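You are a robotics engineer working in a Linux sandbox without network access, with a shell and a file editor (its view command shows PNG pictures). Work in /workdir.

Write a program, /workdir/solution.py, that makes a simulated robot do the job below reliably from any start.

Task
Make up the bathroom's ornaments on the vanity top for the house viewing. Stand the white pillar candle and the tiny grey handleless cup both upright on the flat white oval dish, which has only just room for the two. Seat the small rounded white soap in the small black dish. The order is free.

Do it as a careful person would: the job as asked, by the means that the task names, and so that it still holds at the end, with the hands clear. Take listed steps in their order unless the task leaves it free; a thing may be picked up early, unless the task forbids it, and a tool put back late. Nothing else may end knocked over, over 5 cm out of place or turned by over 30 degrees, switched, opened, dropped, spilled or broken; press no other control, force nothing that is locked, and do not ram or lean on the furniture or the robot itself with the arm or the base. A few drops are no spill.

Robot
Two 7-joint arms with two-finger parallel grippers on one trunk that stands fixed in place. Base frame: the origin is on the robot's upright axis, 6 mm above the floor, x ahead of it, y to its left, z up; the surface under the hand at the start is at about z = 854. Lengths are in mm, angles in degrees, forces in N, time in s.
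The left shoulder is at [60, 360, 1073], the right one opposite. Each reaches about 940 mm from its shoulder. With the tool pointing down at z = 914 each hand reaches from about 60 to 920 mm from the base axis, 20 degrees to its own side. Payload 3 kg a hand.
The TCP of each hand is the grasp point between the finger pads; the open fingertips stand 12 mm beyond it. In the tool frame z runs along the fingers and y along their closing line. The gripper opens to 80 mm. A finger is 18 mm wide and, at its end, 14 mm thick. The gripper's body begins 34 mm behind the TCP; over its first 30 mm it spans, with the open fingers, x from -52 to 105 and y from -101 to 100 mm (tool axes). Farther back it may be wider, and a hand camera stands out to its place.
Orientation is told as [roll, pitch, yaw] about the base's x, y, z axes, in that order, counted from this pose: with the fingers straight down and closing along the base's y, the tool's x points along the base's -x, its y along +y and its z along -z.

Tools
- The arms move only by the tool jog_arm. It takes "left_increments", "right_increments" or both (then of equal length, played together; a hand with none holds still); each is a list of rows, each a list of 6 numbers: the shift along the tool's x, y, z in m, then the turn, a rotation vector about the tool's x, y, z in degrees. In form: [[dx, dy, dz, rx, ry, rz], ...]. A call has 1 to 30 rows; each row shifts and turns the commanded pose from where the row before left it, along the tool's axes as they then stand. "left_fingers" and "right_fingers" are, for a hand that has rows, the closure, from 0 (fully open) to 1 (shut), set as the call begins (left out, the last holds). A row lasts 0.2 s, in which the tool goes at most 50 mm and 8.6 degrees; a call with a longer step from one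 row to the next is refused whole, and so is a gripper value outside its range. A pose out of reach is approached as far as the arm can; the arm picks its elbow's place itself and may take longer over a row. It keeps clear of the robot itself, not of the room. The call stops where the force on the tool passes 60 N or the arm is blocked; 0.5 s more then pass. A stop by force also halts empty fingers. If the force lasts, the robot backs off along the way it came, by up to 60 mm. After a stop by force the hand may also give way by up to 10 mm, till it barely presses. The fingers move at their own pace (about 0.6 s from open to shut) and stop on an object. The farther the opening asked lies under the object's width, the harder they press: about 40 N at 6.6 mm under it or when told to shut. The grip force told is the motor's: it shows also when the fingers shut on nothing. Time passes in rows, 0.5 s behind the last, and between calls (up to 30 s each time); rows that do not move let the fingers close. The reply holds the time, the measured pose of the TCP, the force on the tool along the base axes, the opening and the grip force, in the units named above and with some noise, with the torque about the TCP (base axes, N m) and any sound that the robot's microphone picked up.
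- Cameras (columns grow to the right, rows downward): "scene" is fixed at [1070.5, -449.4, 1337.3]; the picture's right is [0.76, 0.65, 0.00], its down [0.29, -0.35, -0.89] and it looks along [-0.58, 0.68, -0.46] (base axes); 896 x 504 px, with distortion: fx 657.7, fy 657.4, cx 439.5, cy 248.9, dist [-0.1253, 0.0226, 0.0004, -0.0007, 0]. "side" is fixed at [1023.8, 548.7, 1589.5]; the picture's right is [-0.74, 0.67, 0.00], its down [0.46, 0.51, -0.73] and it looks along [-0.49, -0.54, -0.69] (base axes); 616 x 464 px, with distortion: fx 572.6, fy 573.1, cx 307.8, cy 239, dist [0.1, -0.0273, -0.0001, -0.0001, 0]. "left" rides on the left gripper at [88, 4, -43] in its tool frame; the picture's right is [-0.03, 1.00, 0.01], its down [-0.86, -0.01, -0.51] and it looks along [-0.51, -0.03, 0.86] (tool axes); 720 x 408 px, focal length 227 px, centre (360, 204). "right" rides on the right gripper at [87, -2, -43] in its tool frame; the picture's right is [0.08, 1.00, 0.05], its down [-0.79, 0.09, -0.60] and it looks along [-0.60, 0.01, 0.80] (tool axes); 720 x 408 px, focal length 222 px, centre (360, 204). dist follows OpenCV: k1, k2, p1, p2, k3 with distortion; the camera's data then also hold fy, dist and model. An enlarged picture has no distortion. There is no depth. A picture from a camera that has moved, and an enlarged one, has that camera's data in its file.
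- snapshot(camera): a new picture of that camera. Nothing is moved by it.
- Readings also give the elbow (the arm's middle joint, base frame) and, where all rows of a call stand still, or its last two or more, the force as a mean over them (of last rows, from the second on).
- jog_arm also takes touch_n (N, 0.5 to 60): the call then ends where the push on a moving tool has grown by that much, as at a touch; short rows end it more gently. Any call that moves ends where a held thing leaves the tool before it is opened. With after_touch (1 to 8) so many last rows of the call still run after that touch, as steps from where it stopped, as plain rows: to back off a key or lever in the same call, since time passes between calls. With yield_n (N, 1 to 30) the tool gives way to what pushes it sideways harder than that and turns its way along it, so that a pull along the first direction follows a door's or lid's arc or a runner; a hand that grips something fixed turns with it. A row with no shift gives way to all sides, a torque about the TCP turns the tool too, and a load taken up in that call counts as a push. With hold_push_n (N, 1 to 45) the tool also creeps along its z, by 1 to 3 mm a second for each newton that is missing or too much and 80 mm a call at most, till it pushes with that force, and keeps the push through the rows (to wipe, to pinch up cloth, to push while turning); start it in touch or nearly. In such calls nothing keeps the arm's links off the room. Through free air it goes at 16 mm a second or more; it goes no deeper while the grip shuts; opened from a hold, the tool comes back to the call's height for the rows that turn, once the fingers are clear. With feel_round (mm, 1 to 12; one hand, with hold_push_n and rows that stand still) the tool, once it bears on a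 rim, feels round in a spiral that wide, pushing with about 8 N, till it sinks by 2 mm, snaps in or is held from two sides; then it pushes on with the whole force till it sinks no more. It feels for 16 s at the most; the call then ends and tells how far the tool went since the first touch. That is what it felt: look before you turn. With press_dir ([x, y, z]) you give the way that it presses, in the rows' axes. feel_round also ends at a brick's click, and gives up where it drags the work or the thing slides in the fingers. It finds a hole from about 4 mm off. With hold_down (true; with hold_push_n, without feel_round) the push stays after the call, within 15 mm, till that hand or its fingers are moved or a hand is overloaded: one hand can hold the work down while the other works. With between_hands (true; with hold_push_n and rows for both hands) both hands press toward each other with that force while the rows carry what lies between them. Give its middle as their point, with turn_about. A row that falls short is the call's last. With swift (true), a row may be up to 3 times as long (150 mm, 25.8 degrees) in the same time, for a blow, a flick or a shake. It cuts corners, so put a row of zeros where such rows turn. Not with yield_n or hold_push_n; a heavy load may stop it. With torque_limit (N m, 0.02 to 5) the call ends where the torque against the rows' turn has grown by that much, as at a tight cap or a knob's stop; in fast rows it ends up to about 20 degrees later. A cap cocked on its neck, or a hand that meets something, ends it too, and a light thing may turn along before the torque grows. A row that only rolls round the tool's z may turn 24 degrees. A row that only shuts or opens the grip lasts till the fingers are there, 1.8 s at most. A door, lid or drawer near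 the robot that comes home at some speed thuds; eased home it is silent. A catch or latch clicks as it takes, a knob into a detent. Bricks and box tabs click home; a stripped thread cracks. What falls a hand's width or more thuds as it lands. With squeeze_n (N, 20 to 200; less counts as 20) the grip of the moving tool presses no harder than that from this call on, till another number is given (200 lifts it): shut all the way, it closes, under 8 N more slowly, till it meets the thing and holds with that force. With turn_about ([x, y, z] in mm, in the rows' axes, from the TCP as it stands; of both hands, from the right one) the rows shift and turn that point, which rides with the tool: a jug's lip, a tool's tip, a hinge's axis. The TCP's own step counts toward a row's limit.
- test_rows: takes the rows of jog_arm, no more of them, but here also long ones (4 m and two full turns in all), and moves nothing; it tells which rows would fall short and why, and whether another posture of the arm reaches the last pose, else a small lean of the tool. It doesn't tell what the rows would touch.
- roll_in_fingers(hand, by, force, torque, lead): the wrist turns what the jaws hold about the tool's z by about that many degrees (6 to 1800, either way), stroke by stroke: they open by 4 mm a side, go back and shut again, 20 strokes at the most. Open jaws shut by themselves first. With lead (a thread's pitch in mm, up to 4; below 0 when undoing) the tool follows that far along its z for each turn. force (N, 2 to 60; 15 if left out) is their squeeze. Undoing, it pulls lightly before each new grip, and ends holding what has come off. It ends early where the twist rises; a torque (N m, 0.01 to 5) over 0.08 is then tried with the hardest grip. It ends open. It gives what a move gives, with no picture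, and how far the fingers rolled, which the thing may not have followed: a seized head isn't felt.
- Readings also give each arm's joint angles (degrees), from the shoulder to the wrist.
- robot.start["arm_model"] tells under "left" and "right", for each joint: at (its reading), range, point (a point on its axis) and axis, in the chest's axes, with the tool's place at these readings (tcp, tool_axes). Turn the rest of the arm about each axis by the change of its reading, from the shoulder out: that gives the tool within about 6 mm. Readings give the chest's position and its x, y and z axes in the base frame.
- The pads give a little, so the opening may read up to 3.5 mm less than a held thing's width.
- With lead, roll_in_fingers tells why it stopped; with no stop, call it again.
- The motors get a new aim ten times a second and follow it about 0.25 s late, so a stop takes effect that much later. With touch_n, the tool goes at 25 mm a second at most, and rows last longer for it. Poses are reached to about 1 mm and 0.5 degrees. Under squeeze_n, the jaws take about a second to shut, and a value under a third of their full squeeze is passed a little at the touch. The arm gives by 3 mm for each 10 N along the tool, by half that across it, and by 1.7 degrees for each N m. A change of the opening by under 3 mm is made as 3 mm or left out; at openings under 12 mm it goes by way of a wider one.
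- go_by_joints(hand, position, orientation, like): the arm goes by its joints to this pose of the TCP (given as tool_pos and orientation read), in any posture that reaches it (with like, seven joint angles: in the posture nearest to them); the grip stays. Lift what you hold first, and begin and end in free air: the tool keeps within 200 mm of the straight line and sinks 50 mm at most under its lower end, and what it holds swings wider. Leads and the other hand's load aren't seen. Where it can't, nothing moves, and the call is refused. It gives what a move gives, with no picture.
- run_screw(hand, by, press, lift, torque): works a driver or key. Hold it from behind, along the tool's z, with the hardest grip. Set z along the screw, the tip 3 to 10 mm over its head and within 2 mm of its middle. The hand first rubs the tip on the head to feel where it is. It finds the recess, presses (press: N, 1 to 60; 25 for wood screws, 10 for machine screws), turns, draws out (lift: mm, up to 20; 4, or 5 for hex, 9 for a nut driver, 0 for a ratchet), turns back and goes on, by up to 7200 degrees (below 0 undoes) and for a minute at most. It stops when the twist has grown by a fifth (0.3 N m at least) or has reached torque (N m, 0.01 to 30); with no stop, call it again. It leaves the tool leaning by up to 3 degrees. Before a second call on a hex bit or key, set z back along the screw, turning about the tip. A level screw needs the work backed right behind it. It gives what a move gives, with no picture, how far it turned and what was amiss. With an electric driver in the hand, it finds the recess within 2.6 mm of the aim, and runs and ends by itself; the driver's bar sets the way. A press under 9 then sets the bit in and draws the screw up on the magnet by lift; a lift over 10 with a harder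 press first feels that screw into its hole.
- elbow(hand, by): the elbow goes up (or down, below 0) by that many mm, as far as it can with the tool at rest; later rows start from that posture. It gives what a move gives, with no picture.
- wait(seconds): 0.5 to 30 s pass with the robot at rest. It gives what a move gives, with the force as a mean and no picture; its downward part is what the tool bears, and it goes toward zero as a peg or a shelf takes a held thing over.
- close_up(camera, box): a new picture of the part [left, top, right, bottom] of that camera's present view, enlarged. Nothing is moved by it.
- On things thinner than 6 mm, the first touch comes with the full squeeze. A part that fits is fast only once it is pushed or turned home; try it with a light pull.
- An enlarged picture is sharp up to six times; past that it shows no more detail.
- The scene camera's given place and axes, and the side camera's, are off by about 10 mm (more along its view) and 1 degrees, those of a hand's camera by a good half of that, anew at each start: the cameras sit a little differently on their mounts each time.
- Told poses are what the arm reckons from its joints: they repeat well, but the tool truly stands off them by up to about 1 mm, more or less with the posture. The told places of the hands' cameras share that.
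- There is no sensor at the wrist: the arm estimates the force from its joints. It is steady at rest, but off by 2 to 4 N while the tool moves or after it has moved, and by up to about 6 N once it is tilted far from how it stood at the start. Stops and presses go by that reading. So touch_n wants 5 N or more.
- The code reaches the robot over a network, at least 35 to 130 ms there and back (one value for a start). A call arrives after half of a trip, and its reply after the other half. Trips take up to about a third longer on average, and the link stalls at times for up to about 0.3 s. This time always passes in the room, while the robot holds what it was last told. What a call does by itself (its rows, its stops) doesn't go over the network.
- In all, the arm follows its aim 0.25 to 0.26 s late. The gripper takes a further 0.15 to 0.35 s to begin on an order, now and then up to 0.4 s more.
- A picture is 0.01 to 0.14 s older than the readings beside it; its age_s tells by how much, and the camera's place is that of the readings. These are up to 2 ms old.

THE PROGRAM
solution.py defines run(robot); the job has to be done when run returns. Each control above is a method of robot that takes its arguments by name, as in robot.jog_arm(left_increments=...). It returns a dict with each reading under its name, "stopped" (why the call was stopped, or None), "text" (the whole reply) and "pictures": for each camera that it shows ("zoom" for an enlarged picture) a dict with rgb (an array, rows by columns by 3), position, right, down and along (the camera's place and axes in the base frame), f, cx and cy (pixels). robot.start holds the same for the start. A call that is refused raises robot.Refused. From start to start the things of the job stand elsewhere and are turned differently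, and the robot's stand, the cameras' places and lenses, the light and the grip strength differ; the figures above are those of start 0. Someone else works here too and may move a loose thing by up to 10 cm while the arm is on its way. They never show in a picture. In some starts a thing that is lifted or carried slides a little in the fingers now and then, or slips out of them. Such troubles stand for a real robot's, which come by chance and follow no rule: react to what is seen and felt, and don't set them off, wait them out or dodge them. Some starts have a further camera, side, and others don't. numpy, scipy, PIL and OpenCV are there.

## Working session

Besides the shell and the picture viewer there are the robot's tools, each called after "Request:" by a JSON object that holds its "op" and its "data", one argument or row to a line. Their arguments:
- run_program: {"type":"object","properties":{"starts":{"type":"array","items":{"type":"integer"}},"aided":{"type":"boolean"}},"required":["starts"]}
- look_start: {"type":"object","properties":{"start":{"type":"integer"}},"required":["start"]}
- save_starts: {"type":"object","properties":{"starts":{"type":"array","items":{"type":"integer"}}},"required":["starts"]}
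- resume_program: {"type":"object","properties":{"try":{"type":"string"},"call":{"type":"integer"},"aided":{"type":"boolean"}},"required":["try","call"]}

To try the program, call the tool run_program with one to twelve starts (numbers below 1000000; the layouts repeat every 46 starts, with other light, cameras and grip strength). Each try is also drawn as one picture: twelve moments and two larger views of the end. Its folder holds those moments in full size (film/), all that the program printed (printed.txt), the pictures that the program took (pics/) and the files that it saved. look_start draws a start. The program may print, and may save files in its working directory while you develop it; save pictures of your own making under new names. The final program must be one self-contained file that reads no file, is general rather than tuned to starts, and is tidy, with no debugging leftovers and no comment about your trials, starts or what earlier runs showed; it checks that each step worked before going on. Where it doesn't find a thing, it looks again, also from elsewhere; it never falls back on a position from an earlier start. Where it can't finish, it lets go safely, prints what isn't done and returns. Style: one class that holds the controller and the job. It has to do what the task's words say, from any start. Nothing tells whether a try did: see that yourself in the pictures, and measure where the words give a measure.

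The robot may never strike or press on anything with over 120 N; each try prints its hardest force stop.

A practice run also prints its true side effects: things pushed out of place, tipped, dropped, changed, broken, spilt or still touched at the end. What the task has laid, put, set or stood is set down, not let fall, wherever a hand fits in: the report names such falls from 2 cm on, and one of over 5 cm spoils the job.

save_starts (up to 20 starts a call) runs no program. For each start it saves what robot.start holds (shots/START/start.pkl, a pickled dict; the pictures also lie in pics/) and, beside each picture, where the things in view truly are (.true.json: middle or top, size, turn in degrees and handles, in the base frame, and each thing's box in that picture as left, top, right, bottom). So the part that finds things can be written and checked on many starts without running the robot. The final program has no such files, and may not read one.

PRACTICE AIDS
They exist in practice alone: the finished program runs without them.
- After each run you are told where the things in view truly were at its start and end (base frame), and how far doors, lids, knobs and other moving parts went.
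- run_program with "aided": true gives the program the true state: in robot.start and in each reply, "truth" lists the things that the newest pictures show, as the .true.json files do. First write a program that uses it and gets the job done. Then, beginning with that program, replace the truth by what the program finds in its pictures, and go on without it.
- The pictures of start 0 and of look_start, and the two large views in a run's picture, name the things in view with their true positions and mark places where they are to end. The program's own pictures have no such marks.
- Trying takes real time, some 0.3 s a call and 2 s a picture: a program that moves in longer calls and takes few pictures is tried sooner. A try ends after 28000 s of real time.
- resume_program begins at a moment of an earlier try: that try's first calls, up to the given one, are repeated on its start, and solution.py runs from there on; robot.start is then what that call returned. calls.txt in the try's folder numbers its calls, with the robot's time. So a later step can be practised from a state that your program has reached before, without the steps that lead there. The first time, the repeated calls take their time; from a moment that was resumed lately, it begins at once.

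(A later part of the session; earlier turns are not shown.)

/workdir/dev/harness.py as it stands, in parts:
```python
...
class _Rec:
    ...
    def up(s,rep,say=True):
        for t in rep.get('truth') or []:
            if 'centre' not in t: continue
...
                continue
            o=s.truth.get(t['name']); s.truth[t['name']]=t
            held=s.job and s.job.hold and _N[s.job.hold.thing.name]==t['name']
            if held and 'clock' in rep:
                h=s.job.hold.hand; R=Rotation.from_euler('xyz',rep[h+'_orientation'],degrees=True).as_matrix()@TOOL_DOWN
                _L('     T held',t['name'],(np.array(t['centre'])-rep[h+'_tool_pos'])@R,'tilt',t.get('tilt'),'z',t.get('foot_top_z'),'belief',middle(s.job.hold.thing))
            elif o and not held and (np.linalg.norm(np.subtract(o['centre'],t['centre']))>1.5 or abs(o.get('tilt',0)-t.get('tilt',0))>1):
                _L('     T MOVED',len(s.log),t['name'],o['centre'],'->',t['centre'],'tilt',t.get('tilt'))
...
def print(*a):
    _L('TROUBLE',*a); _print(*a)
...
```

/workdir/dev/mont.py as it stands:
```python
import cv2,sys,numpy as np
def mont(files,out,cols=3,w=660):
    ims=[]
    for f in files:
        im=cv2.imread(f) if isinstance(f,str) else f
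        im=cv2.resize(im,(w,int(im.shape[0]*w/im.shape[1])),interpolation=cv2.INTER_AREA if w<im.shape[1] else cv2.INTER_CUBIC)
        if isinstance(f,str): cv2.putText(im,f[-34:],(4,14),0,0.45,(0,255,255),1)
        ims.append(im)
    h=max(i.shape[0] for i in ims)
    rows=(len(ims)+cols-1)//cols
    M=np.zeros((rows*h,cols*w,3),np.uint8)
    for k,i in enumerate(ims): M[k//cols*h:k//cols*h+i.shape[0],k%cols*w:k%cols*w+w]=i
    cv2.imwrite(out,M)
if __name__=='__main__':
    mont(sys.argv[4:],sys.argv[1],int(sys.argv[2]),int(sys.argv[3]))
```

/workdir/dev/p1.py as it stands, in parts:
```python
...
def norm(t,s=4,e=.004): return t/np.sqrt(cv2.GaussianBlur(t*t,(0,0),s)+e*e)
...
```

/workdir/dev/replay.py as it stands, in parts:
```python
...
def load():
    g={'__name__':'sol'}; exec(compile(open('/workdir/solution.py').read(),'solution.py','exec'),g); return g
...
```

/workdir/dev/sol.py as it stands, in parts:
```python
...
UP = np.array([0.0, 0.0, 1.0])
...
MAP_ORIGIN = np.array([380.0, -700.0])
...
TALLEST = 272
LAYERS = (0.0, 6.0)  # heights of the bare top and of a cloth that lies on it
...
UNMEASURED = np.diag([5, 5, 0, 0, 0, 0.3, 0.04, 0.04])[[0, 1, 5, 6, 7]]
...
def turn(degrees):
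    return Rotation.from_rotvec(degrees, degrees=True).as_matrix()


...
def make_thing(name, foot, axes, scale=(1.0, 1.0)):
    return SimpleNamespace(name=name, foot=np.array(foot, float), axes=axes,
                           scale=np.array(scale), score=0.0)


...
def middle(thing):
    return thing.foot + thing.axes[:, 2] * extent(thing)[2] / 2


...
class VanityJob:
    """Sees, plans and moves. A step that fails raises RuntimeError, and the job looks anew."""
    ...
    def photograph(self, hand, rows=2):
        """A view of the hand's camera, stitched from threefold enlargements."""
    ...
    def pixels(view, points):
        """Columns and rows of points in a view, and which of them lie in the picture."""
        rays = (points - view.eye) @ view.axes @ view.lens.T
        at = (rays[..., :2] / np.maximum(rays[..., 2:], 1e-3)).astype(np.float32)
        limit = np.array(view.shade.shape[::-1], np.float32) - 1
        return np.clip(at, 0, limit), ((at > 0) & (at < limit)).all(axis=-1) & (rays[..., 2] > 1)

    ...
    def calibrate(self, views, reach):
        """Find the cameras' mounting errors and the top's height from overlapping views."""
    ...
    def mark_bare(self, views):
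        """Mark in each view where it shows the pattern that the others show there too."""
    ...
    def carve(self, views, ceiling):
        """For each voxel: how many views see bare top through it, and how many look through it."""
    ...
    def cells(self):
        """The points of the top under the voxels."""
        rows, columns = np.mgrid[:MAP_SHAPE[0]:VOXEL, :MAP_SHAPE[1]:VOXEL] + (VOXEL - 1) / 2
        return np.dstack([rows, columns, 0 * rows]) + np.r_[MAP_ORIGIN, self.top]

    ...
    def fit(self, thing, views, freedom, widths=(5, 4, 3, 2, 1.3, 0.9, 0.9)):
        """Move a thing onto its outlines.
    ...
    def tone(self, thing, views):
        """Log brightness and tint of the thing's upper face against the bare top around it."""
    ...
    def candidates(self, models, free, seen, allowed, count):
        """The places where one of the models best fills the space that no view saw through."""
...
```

```bash
cd /workdir; sed -i "s/            if 'centre' not in t: continue/            if 'centre' not in t: continue\n            if t['name'] not in _N.values():\n                s.seen=getattr(s,'seen',{}); k=s.seen.setdefault(t['name'],[])\n                if not any(np.linalg.norm(np.subtract(c,t['centre']))<4 for c in k):\n                    if k and len(s.log)>118: _L('     T OTHER MOVED',len(s.log),t['name'],k,t['centre'])\n                    k.append(t['centre'])\n                continue/" dev/harness.py
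cat > dev/sv.py <<'E'
"""Rebuild the k-th survey of a run offline with the present code: j,views,truth = survey(run,k)"""
import pickle,glob,os,numpy as np,sys
np.set_printoptions(suppress=True,linewidth=200,precision=2)
exec(compile(open('/workdir/dev/sol.py').read(),'sol.py','exec'))
N={'oval dish':'oval candle dish','black dish':'small soap dish','candle':'pillar candle','cup':'votive cup','soap':'guest soap'}
def stocks(run): return [int(l.split()[2]) for l in open(f'/workdir/runs/{run}/dev.txt') if l.startswith('STOCK')]
def survey(run,k=0,n=18):
    s,log=pickle.load(open(f'/workdir/runs/{run}/calls.pkl','rb')); end=stocks(run)[k]
    files=sorted(glob.glob(f'/workdir/runs/{run}/pics/*_zoom.png'),key=lambda f:int(os.path.basename(f).split('_')[0]))
    cl=list(zip([e for e in log[:end] if e[0]=='close_up'],files))[-6*n:]; it=iter(cl)
    class R:
        start=s
        def close_up(self,**kw):
            e,f=next(it); return {'pictures':{'zoom':dict(e[2]['pictures']['zoom'],rgb=cv2.imread(f)[...,::-1])}}
    j=VanityJob(R()); views=[j.photograph(cl[6*i][0][1]['camera']) for i in range(n)]
    T={t['name']:t for r in [s]+[e[2] for e in log[:end]] for t in r.get('truth') or []}
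    return j,views,T
def prep(j,views):
    j.calibrate(views,45); j.calibrate(views,6); j.pattern=[(0,0) for _ in LAYERS]; j.mark_bare(views); return j.carve(views,TALLEST)
def d(t): return f"{t.name} {middle(t).round(1)} ax {t.axes[:,2]} sc {t.scale} e{t.edge:.2f} o{t.outside:.2f} i{t.inside:.2f}"
def crops(j,views,p,r=70):
    out=[]
    for v in views:
        at,ok=j.pixels(v,np.array(p,float)[None])
        if ok[0]:
            k=v.lens[0,0]*r/np.linalg.norm(v.eye-p)/90
            im=cv2.warpAffine(np.exp(v.shade),np.array([[k,0,at[0,0]-90*k],[0,k,at[0,1]-90*k]]),(180,180),flags=cv2.WARP_INVERSE_MAP|1)
            out.append(cv2.cvtColor(np.clip(im*220/np.percentile(im,97),0,255).astype(np.uint8),cv2.COLOR_GRAY2BGR))
    return out
E
cat > dev/x3.py <<'E'
from sv import *
from mont import mont
j,views,T=survey('010_start18'); free,seen=prep(j,views)
p=T['guest soap']['centre']; t=j.fit(make_thing('soap',(p[0],p[1],j.top),turn(UP*11)),views,UNMEASURED); print(d(t),j.tone(t,views))
for c in j.candidates([make_thing('soap',(0,0,0),turn(UP*y)) for y in range(0,180,15)],free,seen,j.cells()[...,0]<1020,8): print(d(j.fit(c,views,UNMEASURED)))
ims=crops(j,views,p)
r,c=((np.array(p[:2])-MAP_ORIGIN)/4).astype(int)
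for l in (0,5,11): ims.append(cv2.resize(cv2.cvtColor((255*(free/(seen+.1))[l,r-22:r+23,c-22:c+23]).astype(np.uint8),8),(180,180),interpolation=0))
mont(ims,'m1.jpg',7,180)
E
cd dev; python3 x3.py; python3 - <<'E'
import pickle
for r,a,b in (('010_start17',519,531),('010_start19',441,447)):
    s,log=pickle.load(open(f'/workdir/runs/{r}/calls.pkl','rb'))
    J=[(i+1,e) for i,e in enumerate(log) if e[0]=='jog_arm' and i>=a-60][:22]
    print(r)
    for i,e in J: p=e[2]; print(i,p['left_tool_pos'],p['left_orientation'],[round(x) for x in p['left_joint angles']],[l[:200] for l in p['text'].split('\n') if not l.startswith(('left_','right_','chest','clock'))] or '')
E
```

```text
soap [ 737.5 -420.8  868.5] ax [0. 0. 1.] sc [1.04 0.98] e0.53 o0.68 i0.00 (np.float32(-0.02667141), np.float32(0.022950172))
soap [ 602.9 -109.3  867.9] ax [0. 0. 1.] sc [0.98 0.95] e0.59 o0.44 i0.00
soap [ 737.3 -421.5  868.4] ax [0. 0. 1.] sc [1.03 0.98] e0.53 o0.67 i0.00
soap [865.5 508.5 868.6] ax [0. 0. 1.] sc [0.97 0.99] e0.63 o0.54 i0.00
soap [1006.1 -537.4  867.7] ax [0. 0. 1.] sc [0.92 0.94] e0.61 o0.49 i0.00
soap [901.6 462.4 868.9] ax [0. 0. 1.] sc [0.92 1.  ] e0.61 o0.55 i0.00
soap [717.6 -36.8 861.5] ax [0. 0. 1.] sc [1.3 0.6] e0.86 o0.82 i0.00
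soap [840.7 490.9 868.9] ax [0. 0. 1.] sc [0.97 1.  ] e0.60 o0.39 i0.00
soap [608.4 127.1 868.9] ax [0. 0. 1.] sc [1.1 1. ] e0.43 o0.35 i0.01
010_start17
464 [520.1, 269.9, 1175.6] [0.2, -10.0, -0.2] [62, -31, -41, 128, -26, 69, 31] ["left joints allow a turn about the tool's z of: [270.0, -100.0]", "right joints allow a turn about the tool's z of: [160.0, -210.0]"]
477 [520.0, 449.6, 1175.0] [-0.1, -0.1, 0.0] [57, -33, -55, 120, -27, 82, 12] ["left joints allow a turn about the tool's z of: [250.0, -120.0]", "right joints allow a turn about the tool's z of: [130.0, -230.0]"]
490 [659.3, 430.8, 1174.5] [-0.1, -0.2, -89.7] [106, -38, -90, 91, -38, 89, -72] ["left joints allow a turn about the tool's z of: [150.0, -210.0]", "right joints allow a turn about the tool's z of: [60.0, -290.0]"]
503 [689.7, 289.7, 1174.9] [0.3, 4.7, -10.2] [138, -32, -112, 78, -29, 94, 13] ["left joints allow a turn about the tool's z of: [230.0, -110.0]", "right joints allow a turn about the tool's z of: [150.0, -200.0]"]
516 [640.8, 120.0, 1175.3] [-0.1, 0.1, 70.2] [153, -21, -120, 87, -18, 83, 104] ["left joints allow a turn about the tool's z of: [330.0, -10.0]", "right joints allow a turn about the tool's z of: [250.0, -100.0]"]
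529 [686.0, 111.0, 1175.5] [-0.1, 7.9, -6.0] [164, -57, -92, 55, -56, 113, 38] ['left hand out of reach, approached as far as the arm can: row 12 (row 12: joint 1 at its end (1 is at the shoulder); short by 5.0 mm and 7.0 degrees)', "left joints allow a turn about the tool's z of: [240.0, -80.0]", "right joints allow a turn about the tool's z of: [280.0, -70.0]"]
530 [519.5, 90.7, 1174.8] [0.2, 0.1, -0.3] [131, -54, -69, 105, -50, 97, 66] ["left joints allow a turn about the tool's z of: [280.0, -80.0]", "right joints allow a turn about the tool's z of: [180.0, -190.0]"]
543 [520.5, 270.2, 1174.4] [-0.1, -9.9, 0.0] [103, -69, -56, 124, -61, 98, 56] ["left joints allow a turn about the tool's z of: [270.0, -90.0]", "right joints allow a turn about the tool's z of: [160.0, -210.0]"]
556 [519.7, 450.8, 1174.9] [-0.2, 0.0, -0.1] [91, -74, -56, 115, -59, 111, 37] ["left joints allow a turn about the tool's z of: [250.0, -110.0]", "right joints allow a turn about the tool's z of: [130.0, -230.0]"]
569 [660.5, 429.6, 1174.9] [0.0, 0.1, -89.9] [117, -74, -64, 88, -74, 116, -58] ["left joints allow a turn about the tool's z of: [150.0, -180.0]", "right joints allow a turn about the tool's z of: [60.0, -290.0]"]
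582 [689.5, 290.2, 1175.2] [0.3, 4.8, -10.0] [136, -64, -75, 74, -65, 114, 28] ["left joints allow a turn about the tool's z of: [240.0, -110.0]", "right joints allow a turn about the tool's z of: [150.0, -190.0]"]
595 [639.7, 119.8, 1175.4] [-0.1, 0.1, 69.8] [142, -45, -90, 85, -45, 94, 118] ["left joints allow a turn about the tool's z of: [330.0, -10.0]", "right joints allow a turn about the tool's z of: [250.0, -100.0]"]
608 [686.4, 111.3, 1174.9] [-0.1, 7.7, -7.3] [163, -57, -92, 56, -56, 113, 37] ['left hand out of reach, approached as far as the arm can: row 12 (row 12: joint 1 at its end (1 is at the shoulder); short by 4.0 mm and 6.0 degrees)', "left joints allow a turn about the tool's z of: [240.0, -80.0]", "right joints allow a turn about the tool's z of: [280.0, -70.0]"]
609 [519.5, 90.0, 1175.5] [-0.1, 0.3, -0.2] [132, -54, -69, 105, -50, 97, 66] ["left joints allow a turn about the tool's z of: [280.0, -80.0]", "right joints allow a turn about the tool's z of: [180.0, -180.0]"]
622 [519.2, 269.4, 1175.7] [0.1, -10.4, 0.1] [103, -68, -56, 124, -61, 98, 56] ["left joints allow a turn about the tool's z of: [270.0, -90.0]", "right joints allow a turn about the tool's z of: [160.0, -210.0]"]
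635 [519.5, 450.3, 1175.5] [0.3, 0.0, 0.0] [91, -74, -56, 115, -60, 112, 37] ["left joints allow a turn about the tool's z of: [250.0, -110.0]", "right joints allow a turn about the tool's z of: [130.0, -230.0]"]
648 [660.9, 430.0, 1174.6] [-0.2, -0.4, -90.0] [117, -74, -64, 87, -73, 116, -58] ["left joints allow a turn about the tool's z of: [150.0, -180.0]", "right joints allow a turn about the tool's z of: [60.0, -290.0]"]
661 [689.4, 290.2, 1174.7] [0.3, 5.0, -9.9] [136, -64, -75, 74, -66, 114, 29] ["left joints allow a turn about the tool's z of: [240.0, -110.0]", "right joints allow a turn about the tool's z of: [150.0, -190.0]"]
674 [640.6, 120.0, 1175.6] [-0.1, 0.1, 70.0] [142, -45, -90, 84, -45, 94, 118] ["left joints allow a turn about the tool's z of: [330.0, -10.0]", "right joints allow a turn about the tool's z of: [250.0, -100.0]"]
687 [686.2, 111.1, 1175.4] [0.0, 7.9, -6.7] [164, -57, -92, 55, -56, 113, 37] ['left hand out of reach, approached as far as the arm can: row 12 (row 12: joint 1 at its end (1 is at the shoulder); short by 4.0 mm and 7.0 degrees)', "left joints allow a turn about the tool's z of: [240.0, -80.0]", "right joints allow a turn about the tool's z of: [280.0, -70.0]"]
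688 [520.1, 90.1, 1174.1] [0.2, 0.1, -0.1] [132, -54, -69, 105, -50, 97, 66] ["left joints allow a turn about the tool's z of: [280.0, -80.0]", "right joints allow a turn about the tool's z of: [180.0, -180.0]"]
701 [519.7, 269.5, 1175.0] [-0.2, -10.2, 0.1] [102, -68, -56, 124, -60, 97, 56] ["left joints allow a turn about the tool's z of: [270.0, -90.0]", "right joints allow a turn about the tool's z of: [160.0, -210.0]"]
010_start19
392 [789.4, 270.4, 1175.0] [-0.2, 11.7, -180.0] [7, 27, 1, 69, -2, 73, -172] ["left joints allow a turn about the tool's z of: [40.0, -300.0]", "right joints allow a turn about the tool's z of: [280.0, -60.0]"]
405 [799.8, 449.6, 1175.0] [0.0, 19.8, -180.0] [-7, 23, -1, 78, 3, 60, -189] ["left joints allow a turn about the tool's z of: [20.0, -320.0]", "right joints allow a turn about the tool's z of: [260.0, -70.0]"]
418 [799.9, 449.6, 1174.9] [0.0, 19.8, -180.0] [-7, 23, -1, 78, 3, 60, -189] ["right joints allow a turn about the tool's z of: [110.0, -250.0]"]
419 [800.0, 449.2, 1174.9] [0.1, 20.1, -179.9] [-7, 23, -1, 78, 4, 59, -189] ["left joints allow a turn about the tool's z of: [20.0, -320.0]"]
420 [741.8, 32.9, 954.2] [-0.1, -14.9, -114.6] [22, 46, 1, 67, 15, 68, -98] ["left joints allow a turn about the tool's z of: [120.0, -230.0]"]
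430 [743.1, 33.1, 880.0] [-0.1, -14.9, -114.1] [21, 51, 2, 69, 16, 61, -99] ["left joints allow a turn about the tool's z of: [120.0, -230.0]"]
440 [743.5, 32.5, 879.4] [-0.1, -15.2, -114.1] [21, 51, 2, 69, 16, 61, -100] ["left joints allow a turn about the tool's z of: [120.0, -230.0]"]
442 [742.4, 33.1, 909.2] [-0.1, -15.2, -114.1] [21, 49, 2, 69, 15, 63, -99] ["left joints allow a turn about the tool's z of: [120.0, -230.0]"]
443 [687.3, 58.2, 912.1] [0.2, 43.3, -118.8] [55, 43, -26, 88, -30, 60, -67] ["left joints allow a turn about the tool's z of: [150.0, -220.0]", 'stopped in row 10 (left hand): the held thing left the tool; the commanded pose is now the measured one']
445 [688.1, 58.4, 1171.2] [-0.1, 43.4, -118.7] [54, 30, -25, 71, -31, 85, -83] ["left joints allow a turn about the tool's z of: [130.0, -230.0]"]
446 [520.5, 90.3, 1174.6] [-0.2, 0.3, 0.0] [60, -6, -29, 109, -3, 76, 32] ["left joints allow a turn about the tool's z of: [240.0, -80.0]", "right joints allow a turn about the tool's z of: [120.0, -250.0]"]
459 [519.6, 269.6, 1176.1] [0.3, -10.1, -0.3] [53, -28, -34, 128, -21, 67, 27] ["left joints allow a turn about the tool's z of: [270.0, -100.0]", "right joints allow a turn about the tool's z of: [100.0, -270.0]"]
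472 [519.2, 450.0, 1174.8] [0.0, -0.2, 0.1] [49, -28, -50, 121, -22, 79, 7] ["left joints allow a turn about the tool's z of: [250.0, -120.0]", "right joints allow a turn about the tool's z of: [80.0, -280.0]"]
485 [660.4, 430.9, 1174.1] [-0.1, 0.0, -89.8] [108, -26, -100, 92, -26, 84, -80] ["left joints allow a turn about the tool's z of: [150.0, -210.0]", "right joints allow a turn about the tool's z of: [50.0, -290.0]"]
498 [689.7, 289.6, 1175.4] [-0.1, 5.2, -10.1] [142, -28, -120, 78, -23, 92, 10] ["left joints allow a turn about the tool's z of: [230.0, -110.0]", "right joints allow a turn about the tool's z of: [150.0, -200.0]"]
511 [639.6, 119.8, 1174.9] [-0.1, -0.1, 70.1] [153, -21, -120, 87, -18, 82, 104] ["left joints allow a turn about the tool's z of: [330.0, -10.0]", "right joints allow a turn about the tool's z of: [250.0, -110.0]"]
524 [686.3, 110.0, 1174.9] [0.0, 7.6, -8.2] [164, -57, -92, 55, -56, 112, 36] ['left hand out of reach, approached as far as the arm can: row 12 (row 12: joint 1 at its end (1 is at the shoulder); short by 4.0 mm and 5.0 degrees)', "left joints allow a turn about the tool's z of: [240.0, -80.0]", "right joints allow a turn about the tool's z of: [270.0, -80.0]"]
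525 [519.9, 90.8, 1174.9] [-0.1, 0.2, 0.0] [131, -54, -69, 105, -50, 97, 66] ["left joints allow a turn about the tool's z of: [280.0, -80.0]", "right joints allow a turn about the tool's z of: [120.0, -250.0]"]
538 [519.7, 270.0, 1175.6] [0.0, -10.1, 0.2] [102, -68, -56, 124, -60, 98, 56] ["left joints allow a turn about the tool's z of: [270.0, -90.0]", "right joints allow a turn about the tool's z of: [100.0, -270.0]"]
551 [520.7, 450.3, 1174.7] [0.2, 0.0, -0.4] [91, -74, -57, 115, -59, 111, 36] ["left joints allow a turn about the tool's z of: [250.0, -110.0]", "right joints allow a turn about the tool's z of: [80.0, -280.0]"]
564 [659.9, 430.2, 1175.0] [-0.1, -0.3, -89.8] [117, -74, -64, 88, -74, 116, -58] ["left joints allow a turn about the tool's z of: [150.0, -180.0]", "right joints allow a turn about the tool's z of: [50.0, -290.0]"]
577 [690.6, 290.3, 1174.8] [0.2, 5.1, -9.9] [136, -63, -76, 74, -64, 114, 28] ["left joints allow a turn about the tool's z of: [240.0, -110.0]", "right joints allow a turn about the tool's z of: [150.0, -200.0]"]
```

View /workdir/dev/m1.jpg

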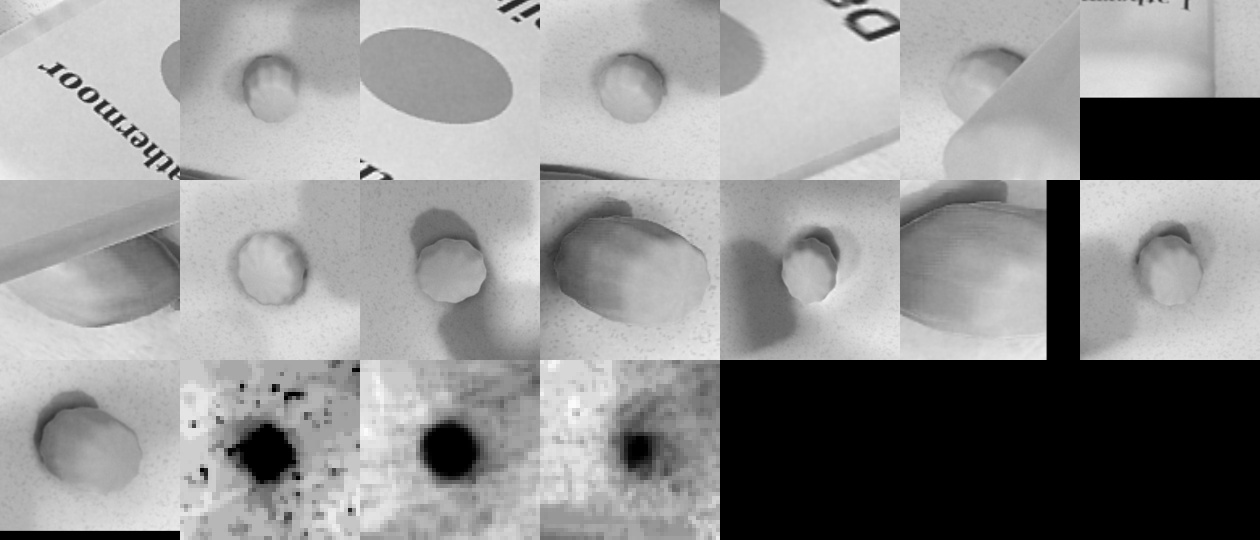

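```bash
cd /workdir && wc -l src/*.py dev/*.py dev/*.sh && cat src/a_head.py src/b_move.py
```

```text
   194 src/a_head.py
   185 src/b_move.py
   338 src/c_see.py
   459 src/d_job.py
    19 dev/chaos1.py
    12 dev/e_.py
     5 dev/ed.py
    21 dev/grab.py
    80 dev/harness.py
    14 dev/lk.py
    11 dev/lks.py
    15 dev/mont.py
    43 dev/off.py
    19 dev/ov.py
    85 dev/p1.py
    35 dev/p2.py
    17 dev/p3.py
    23 dev/p4.py
    16 dev/rep.py
    24 dev/replay.py
  1176 dev/sol.py
    11 dev/summ.py
    35 dev/survey_prog.py
    29 dev/sv.py
    24 dev/x1.py
    22 dev/x2.py
     9 dev/x3.py
     4 dev/build.sh
     3 dev/tr.sh
  2928 total
"""Stand the candle and the cup on the oval dish and seat the soap in the black dish.

The vanity top is finely speckled and the ornaments are smooth. Matching the speckle between
pictures calibrates the hand cameras and tells where each of them sees bare top. That gives the
outlines of the ornaments and a height map of everything else, in which the moves are planned.

A tool pose is [x, y, z, yaw, tilt] in mm and degrees; the tilt is about the fingers' closing
line and lifts the camera's side of the hand.
"""
from itertools import combinations, permutations, product
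from types import SimpleNamespace

import cv2
import numpy as np
from scipy import ndimage
from scipy.spatial.transform import Rotation

SIDE = {"left": 1, "right": -1}
UP = np.array([0.0, 0.0, 1.0])
BASE = (np.zeros(3), np.eye(3))
TOOL_DOWN = np.diag([-1.0, 1.0, -1.0])

# The map of the top has 1 mm cells, rows along x and columns along y.
MAP_ORIGIN = np.array([380.0, -700.0])
MAP_SHAPE = (760, 1400)
VOXEL = 4
TALLEST = 272
LAYERS = (0.0, 6.0)  # heights of the bare top and of a cloth that lies on it

# Nominal shapes: rings of (height, half length, half width), and how square the rings are.
SHAPES = {
    "oval dish": ([(0, 45, 20), (11, 60, 35)], 2.8),
    "black dish": ([(0, 28, 25.5), (4, 31, 28.5), (11, 33.5, 31)], 3.0),
    "candle": ([(0, 23.5, 23.5), (2, 24.7, 24.7), (66, 24.7, 24.7), (72, 22.5, 22.5)], 2.0),
    "cup": ([(0, 16.5, 16.5), (3, 18.3, 18.3), (52, 20.8, 20.8)], 2.0),
    "soap": ([(0, 13, 11), (5, 21, 17.5), (12, 24.3, 20.6), (19, 25, 21.3), (27, 23.7, 20.3),
              (33, 19.5, 17), (37, 8, 7)], 2.4),
}

# Poses from which the right hand surveys the top: x, y, yaw, tilt. The left one mirrors them.
SURVEY = [[(520, -450, 0, 0), (520, -270, 0, -10), (520, -90, 0, 0)],
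          [(640, -120, -70, 0), (690, -290, 10, 5), (660, -430, 90, 0)],
          [(800, -450, 180, 20), (790, -270, 180, 12), (790, -90, 180, 25)]]
SURVEY_Z = 1175.0
SURVEY_SHIFTS = (0, 45, -30)
PARK = (380, 470)
NOMINAL_TOP = 858.0

# Ways in which a fit may change a thing; see VanityJob.fit.
UNMEASURED = np.diag([5, 5, 0, 0, 0, 0.3, 0.04, 0.04])[[0, 1, 5, 6, 7]]
SLIDING = UNMEASURED[:3]
ANYHOW = np.diag([5, 5, 3, 0.1, 0.1, 0.3, 0, 0])[:6]
LEVEL = ANYHOW[[0, 1, 2, 5]]

HOMES = {"cup": "oval dish", "candle": "oval dish", "soap": "black dish"}
SEATS = {"candle": 0.37, "cup": -0.49, "soap": 0.0}  # along the dish, in its half lengths
PLAY = {"candle": 4.5, "cup": 6.0, "soap": 9.0}  # how far from its seat a thing may end
DISH_FLOOR = 4.0

# Grips, as shares of the thing's height, and tilts to try: for it standing, and for it lying.
GRIP_HEIGHTS = {"candle": ((0.76, 0.86), (0.62,)), "cup": ((0.66, 0.84), (0.68,)), "soap": ((0.64,),)}
TILTS = ((0, 10, -10, 20, -20, 30, 40), (-25, 0, 15, -15, 30, 48, 55))
STANDING_TILTS = (-28, 62)  # beyond these the hand would meet the top before its load does
SAFE_LEAN = 15  # let go at this lean, a thing still settles upright
APPROACH_GAP = 24
RELEASE_GAP = 12
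FULL_OPENING = 80
EMPTY_OPENING = 20
SQUEEZE = 30
HOVER = 75
LIFT = 30
RELAY_COST = 10
ROUNDS = 16

# A move takes a thing at the grasp pose and stands it on a foot point or lays it at a place pose.
NO_MOVE = SimpleNamespace(cost=np.inf, name=None, hand=None, grasp=None, foot=None, place=None,
                          final=False)

UPPER_ARM, FOREARM, FOREARM_KINK = 326.6, 392.8, 0.212
WRIST_OFFSET, HAND_LENGTH = 88.0, 207.0
STRETCH = 700.0  # the farthest that the wrist is taken from the shoulder
ROLL_RANGE = (-197, 107)

# Balls that cover a finger (outward from its pad, z, radius), the left hand (in the tool's axes)
# and its arm (from the wrist along the forearm, the wrist's hinge, its offset and the tool).
FINGER = [(7, 7, 7), (8, -4, 8), (13, -16, 9), (18, -28, 10)]
HAND_BALLS = np.array(
    [(x, y, -45, 12) for x in (-10, 10) for y in range(-90, 91, 15)]
    + [(0, y, z, 30) for z in (-68, -98) for y in range(-75, 76, 25)]
    + [(-40, y, z, 14) for y in (-10, 10) for z in (-54, -72)]
    + [(94, 0, -54, 25), (65, 0, -75, 14), (45, 0, -90, 14), (0, 0, -135, 52)]
    + [(x, 62, -125, 30) for x in (-15, 15)], float)
ARM_BALLS = np.array(
    [(0, 0, 88, 20, 55), (0, 0, 88, -30, 55), (0, 0, 44, 0, 55), (0, -10, 0, 0, 60),
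     (0, 75, 0, 0, 60), (-60, 85, 0, 0, 50), (-120, 70, 0, 0, 52), (-170, 40, 0, 0, 62),
     (-225, 0, 0, 0, 72), (-290, 0, 0, 0, 75)], float)


def blur(image, sigma):
    return cv2.GaussianBlur(image, (0, 0), sigma)


def disc(radius):
    return cv2.getStructuringElement(cv2.MORPH_ELLIPSE, (2 * radius + 1, 2 * radius + 1))


def unit(vectors):
    return vectors / (np.linalg.norm(vectors, axis=-1, keepdims=True) + 1e-9)


def turn(degrees):
    return Rotation.from_rotvec(degrees, degrees=True).as_matrix()


def changed(record, **fields):
    return SimpleNamespace(**{**vars(record), **fields})


# A thing is a named shape with a foot point, axes, and a scale across and along its own z.

def make_thing(name, foot, axes, scale=(1.0, 1.0)):
    return SimpleNamespace(name=name, foot=np.array(foot, float), axes=axes,
                           scale=np.array(scale), score=0.0)


def extent(thing):
    """Half length, half width and height."""
    return np.max(SHAPES[thing.name][0], axis=0)[[1, 2, 0]] * thing.scale[[0, 0, 1]]


def middle(thing):
    return thing.foot + thing.axes[:, 2] * extent(thing)[2] / 2


def lean(thing):
    return float(np.degrees(np.arccos(np.clip(thing.axes[2, 2], -1, 1))))


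def is_lying(thing):
    return lean(thing) > 45 and thing.name != "soap"


def moved(thing, source, target):
    """The thing, carried along from one frame (position, axes) to another."""
    spin = target[1] @ source[1].T
    return changed(thing, foot=target[0] + spin @ (thing.foot - source[0]), axes=spin @ thing.axes)


def exclude(first, second):
    """Whether two matches cannot both be true."""
    alike = ("dish" in first.name) == ("dish" in second.name)
    return first.name == second.name or (alike and np.linalg.norm(middle(first) - middle(second)) < 35)


def surface(thing, count=48):
    """Points on the thing's rings."""
    rings, power = SHAPES[thing.name]
    angles = np.arange(count) * 2 * np.pi / count
    ring = np.c_[np.cos(angles), np.sin(angles), np.ones(count)]
    ring[:, :2] /= np.linalg.norm(ring[:, :2], power, axis=1, keepdims=True)
    points = np.vstack([ring * (a, b, z) for z, a, b in rings]) * thing.scale[[0, 0, 1]]
    return thing.foot + points @ thing.axes.T


def distance_to(thing, points):
    """Signed distance of points from the rounded prism that holds the thing."""
    a, b, height = extent(thing)
    corner = b * (2 / SHAPES[thing.name][1]) ** 0.8
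    local = np.abs((points - middle(thing)) @ thing.axes)
    across = np.linalg.norm(np.maximum(local[..., :2] - (a - corner, b - corner), 0), axis=-1)
    across, along = across - corner, local[..., 2] - height / 2
    return (np.hypot(np.maximum(across, 0), np.maximum(along, 0))
            + np.minimum(np.maximum(across, along), 0))


def outline(thing, eye, count=120):
    """Evenly spread points of the thing's silhouette as seen from eye, and outward normals."""
    rays = surface(thing) - eye
    sight = unit(middle(thing) - eye)
    plane = np.linalg.svd(sight[None])[2][1:]
    flat = (rays @ plane.T / (rays @ sight)[:, None]).astype(np.float32)
    hull = cv2.convexHull(flat * 1000, returnPoints=False)[:, 0]
    hull = np.r_[hull, hull[0]]
    arc = np.r_[0, np.cumsum(np.linalg.norm(np.diff(flat[hull], axis=0), axis=1))]
    at = np.interp((np.arange(count) + 0.5) * arc[-1] / count, arc, np.arange(len(hull)))
    first, second = rays[hull[at.astype(int)]], rays[hull[at.astype(int) + 1]]
    normals = unit(np.cross(first, second))
    normals *= -np.sign(normals @ sight)[:, None]
    return eye + first + (at % 1)[:, None] * (second - first), normals


def covers(thing, eye, points):
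    """Which points lie within the thing's silhouette."""
    return ((points - eye) @ outline(thing, eye, 32)[1].T).max(axis=-1) < 2


def frames(poses):
    """The tool's axes at one pose or at many."""
    return Rotation.from_euler("ZY", poses[..., 3:], degrees=True).as_matrix() @ TOOL_DOWN


def raised(poses, by):
    return poses + (0, 0, by, 0, 0)


def steps_between(first, second, stride):
    change = np.subtract(second, first)
    return int(max(np.linalg.norm(change[:3]) / stride, np.linalg.norm(change[3:]) / 7)) + 1


def polyline(corners, stride):
    """Poses along the corners, the first left out, no more than one row's step apart."""
    return np.vstack([np.linspace(a, b, steps_between(a, b, stride) + 1)[1:]
                      for a, b in zip(corners, corners[1:])])


def finger_balls(opening):
    """Balls (x, y, z, radius) that cover the fingers, in the tool's axes."""
    return np.array([(x, side * (opening / 2 + y), z, radius) for side in (-1, 1)
                     for x in (-4, 4) for y, z, radius in FINGER])


def cheapest(moves):
    return min(moves, key=lambda move: move.cost, default=NO_MOVE)


def shortest_way(costs, start, goal):
    """The cheapest chain of neighbouring nodes through a 3D lattice, or none."""
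    offsets = np.array(list(product((-1, 0, 1), repeat=3)))
    lengths = np.linalg.norm(offsets, axis=1)
    total = np.full(costs.shape, np.inf)
    total[goal] = 0
    while True:
        better = costs + ndimage.grey_erosion(total, structure=-lengths.reshape(3, 3, 3))
        if not (better < total).any():
            break
        total = np.minimum(total, better)
    if np.isinf(total[start]):
        return []
    total, nodes = np.pad(total, 1, constant_values=np.inf), [start]
    while nodes[-1] != goal:
        ahead = total[tuple((offsets + nodes[-1] + 1).T)] + np.where(lengths > 0, lengths, np.inf)
        nodes.append(tuple(offsets[ahead.argmin()] + nodes[-1]))
    return nodes


class VanityJob:
    """Sees, plans and moves. A step that fails raises RuntimeError, and the job looks anew."""

    def __init__(self, robot):
        self.robot = robot
        self.readings = robot.start
        self.shoulder = {hand: np.add(robot.start["chest position"], model["point"][0])
                         for hand, model in robot.start["arm_model"].items()}
        self.top = NOMINAL_TOP
        self.mount = {hand: np.zeros(6) for hand in SIDE}
        self.pattern = None  # for each layer, the weighted sum of textures and the weights
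        self.room = None  # for each voxel, the distance from the nearest obstacle
        self.elbow_room = None  # for each cell, the distance from the end of the bare top
        self.things = {}
        self.sizes = {}
        self.hold = None
        self.candle_end = None

    # ---- The arm ----

    def bearing(self, hand, poses):
        away = poses[..., :2] - self.shoulder[hand][:2]
        return np.degrees(np.arctan2(away[..., 1], away[..., 0]))

    def tool(self, hand):
        """The measured position and axes of the tool."""
        axes = Rotation.from_euler("xyz", self.readings[f"{hand}_orientation"], degrees=True)
        return np.array(self.readings[f"{hand}_tool_pos"]), axes.as_matrix() @ TOOL_DOWN

    def pose(self, hand):
        """The measured pose, its yaw counted the way round that the last joint has turned."""
        position = self.tool(hand)[0]
        _, tilt, yaw = self.readings[f"{hand}_orientation"]
        rough = self.bearing(hand, position) + SIDE[hand] * self.readings[f"{hand}_joint angles"][6]
        return np.r_[position, yaw + 360 * round((rough - yaw) / 360), tilt]

    def posture(self, hand, poses):
        """The arm, elbow up, at each pose: its overreach, whether the wrist can, and its balls."""
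        axes = frames(poses)
        along = axes[:, :, 2]
        knuckle = poses[:, :3] - HAND_LENGTH * along
        outward = unit((knuckle - self.shoulder[hand]) * (1, 1, 0))
        for _ in range(6):
            wrist = knuckle - WRIST_OFFSET * outward
            line = unit(wrist - self.shoulder[hand])
            span = np.linalg.norm(wrist - self.shoulder[hand], axis=1, keepdims=True)
            dip = np.arccos(np.clip((span ** 2 + FOREARM ** 2 - UPPER_ARM ** 2)
                                    / (2 * span * FOREARM), -1, 1)) + FOREARM_KINK
            forearm = np.cos(dip) * line - np.sin(dip) * unit(UP - line * line[:, 2:])
            bend = (forearm * along).sum(axis=1, keepdims=True)
            outward = unit(outward + unit(forearm - bend * along))
        hinge = np.cross(outward, along)
        roll = np.degrees(np.arctan2(-(axes[:, :, 0] * hinge).sum(axis=1),
                                     -(axes[:, :, 0] * outward).sum(axis=1)))
        roll += 360 * np.round((poses[:, 3] - self.bearing(hand, poses) - roll) / 360)
        able = ((ROLL_RANGE[0] < SIDE[hand] * roll) & (SIDE[hand] * roll < ROLL_RANGE[1])
                & (bend[:, 0] < 0.96) & ((hinge * unit(np.cross(UP, line))).sum(axis=1) > 0.3))
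        directions = np.stack([forearm, -SIDE[hand] * hinge, outward, along], axis=1)
        return span[:, 0] - STRETCH, able, wrist[:, None] + ARM_BALLS[:, :4] @ directions

    def within_reach(self, hand, path):
        """The path, drawn in toward the shoulder wherever the arm would be overstretched."""
        path = path.copy()
        for _ in range(3):
            excess = np.maximum(self.posture(hand, path)[0], 0)
            path[:, :2] -= excess[:, None] * unit(path[:, :2] - self.shoulder[hand][:2])
        return path

    def jog(self, paths, **options):
        """Play up to 30 poses for each hand in paths; tell why the call stopped, if it did."""
        for hand, path in paths.items():
            position, axes = self.tool(hand)
            rows = []
            for pose, goal in zip(path, frames(path)):
                spin = Rotation.from_matrix(axes.T @ goal).as_rotvec(degrees=True)
                rows.append(np.r_[(pose[:3] - position) @ axes / 1000, spin].tolist())
                position, axes = pose[:3], goal
            options[f"{hand}_increments"] = rows
        try:
            self.readings = self.robot.jog_arm(**options)
        except self.robot.Refused as refusal:
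            raise RuntimeError(f"a move was refused: {refusal}") from refusal
        return self.readings["stopped"]

    def follow(self, paths, rest=2, **options):
        """Go along paths of equal length, and check the arrival and the grip."""
        paths = {hand: np.vstack([path] + [path[-1]] * rest) for hand, path in paths.items()}
        for first in range(0, max(map(len, paths.values())), 30):
            part = {hand: path[first:first + 30] for hand, path in paths.items()}
            stopped = self.jog(part, **options)
            self.check_grip()
            for hand, path in part.items():
                miss = self.pose(hand) - path[-1]
                if np.linalg.norm(miss[:3]) > 6 or np.abs(miss[3:]).max() > 3:
                    raise RuntimeError(f"the {hand} hand fell short: {stopped}")

    def go(self, hand, pose, stride=25, **options):
        self.follow({hand: polyline([self.pose(hand), pose], stride)}, **options)

    def set_fingers(self, hand, opening):
        self.jog({hand: np.tile(self.pose(hand), (5, 1))}, squeeze_n=SQUEEZE,
                 **{f"{hand}_fingers": float(np.clip(1 - opening / FULL_OPENING, 0, 1))})
        for _ in range(4):
            arrived = abs(self.opening(hand) - min(opening, FULL_OPENING)) < 3.2
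            if arrived or (opening == 0 and self.readings[f"{hand}_grip_force"] > 10):
                break
            self.readings = self.robot.wait(seconds=0.5)

    def opening(self, hand):
        return self.readings[f"{hand}_finger_gap"]

    def check_grip(self):
        if self.hold and "left the tool" in (self.readings["stopped"] or ""):
            self.readings = self.robot.wait(seconds=1.5)  # till the fingers have come to a stop
        if self.hold and self.opening(self.hold.hand) < EMPTY_OPENING:
            name, self.hold = self.hold.thing.name, None
            raise RuntimeError(f"the {name} slipped out of the fingers")

    def glide(self, goals, rest=2):
        """Take empty hands up, and then above everything to their goals."""
        for hand in goals:
            pose = self.pose(hand)
            if pose[2] < SURVEY_Z - 10:
                high = self.within_reach(hand, raised(pose, SURVEY_Z - pose[2])[None])[0]
                self.follow({hand: self.within_reach(hand, polyline([pose, high], 30))}, 0)
        count = max(steps_between(self.pose(hand), goal, 35) for hand, goal in goals.items())
        self.follow({hand: self.within_reach(hand, np.linspace(self.pose(hand), goal, count + 1)[1:])
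                     for hand, goal in goals.items()}, rest)

    def park(self, *hands):
        goals = {hand: np.array([PARK[0], PARK[1] * SIDE[hand], SURVEY_Z, 0, 0]) for hand in hands}
        if any(np.abs(self.pose(hand) - goal).max() > 10 for hand, goal in goals.items()):
            self.glide(goals, 0)
```

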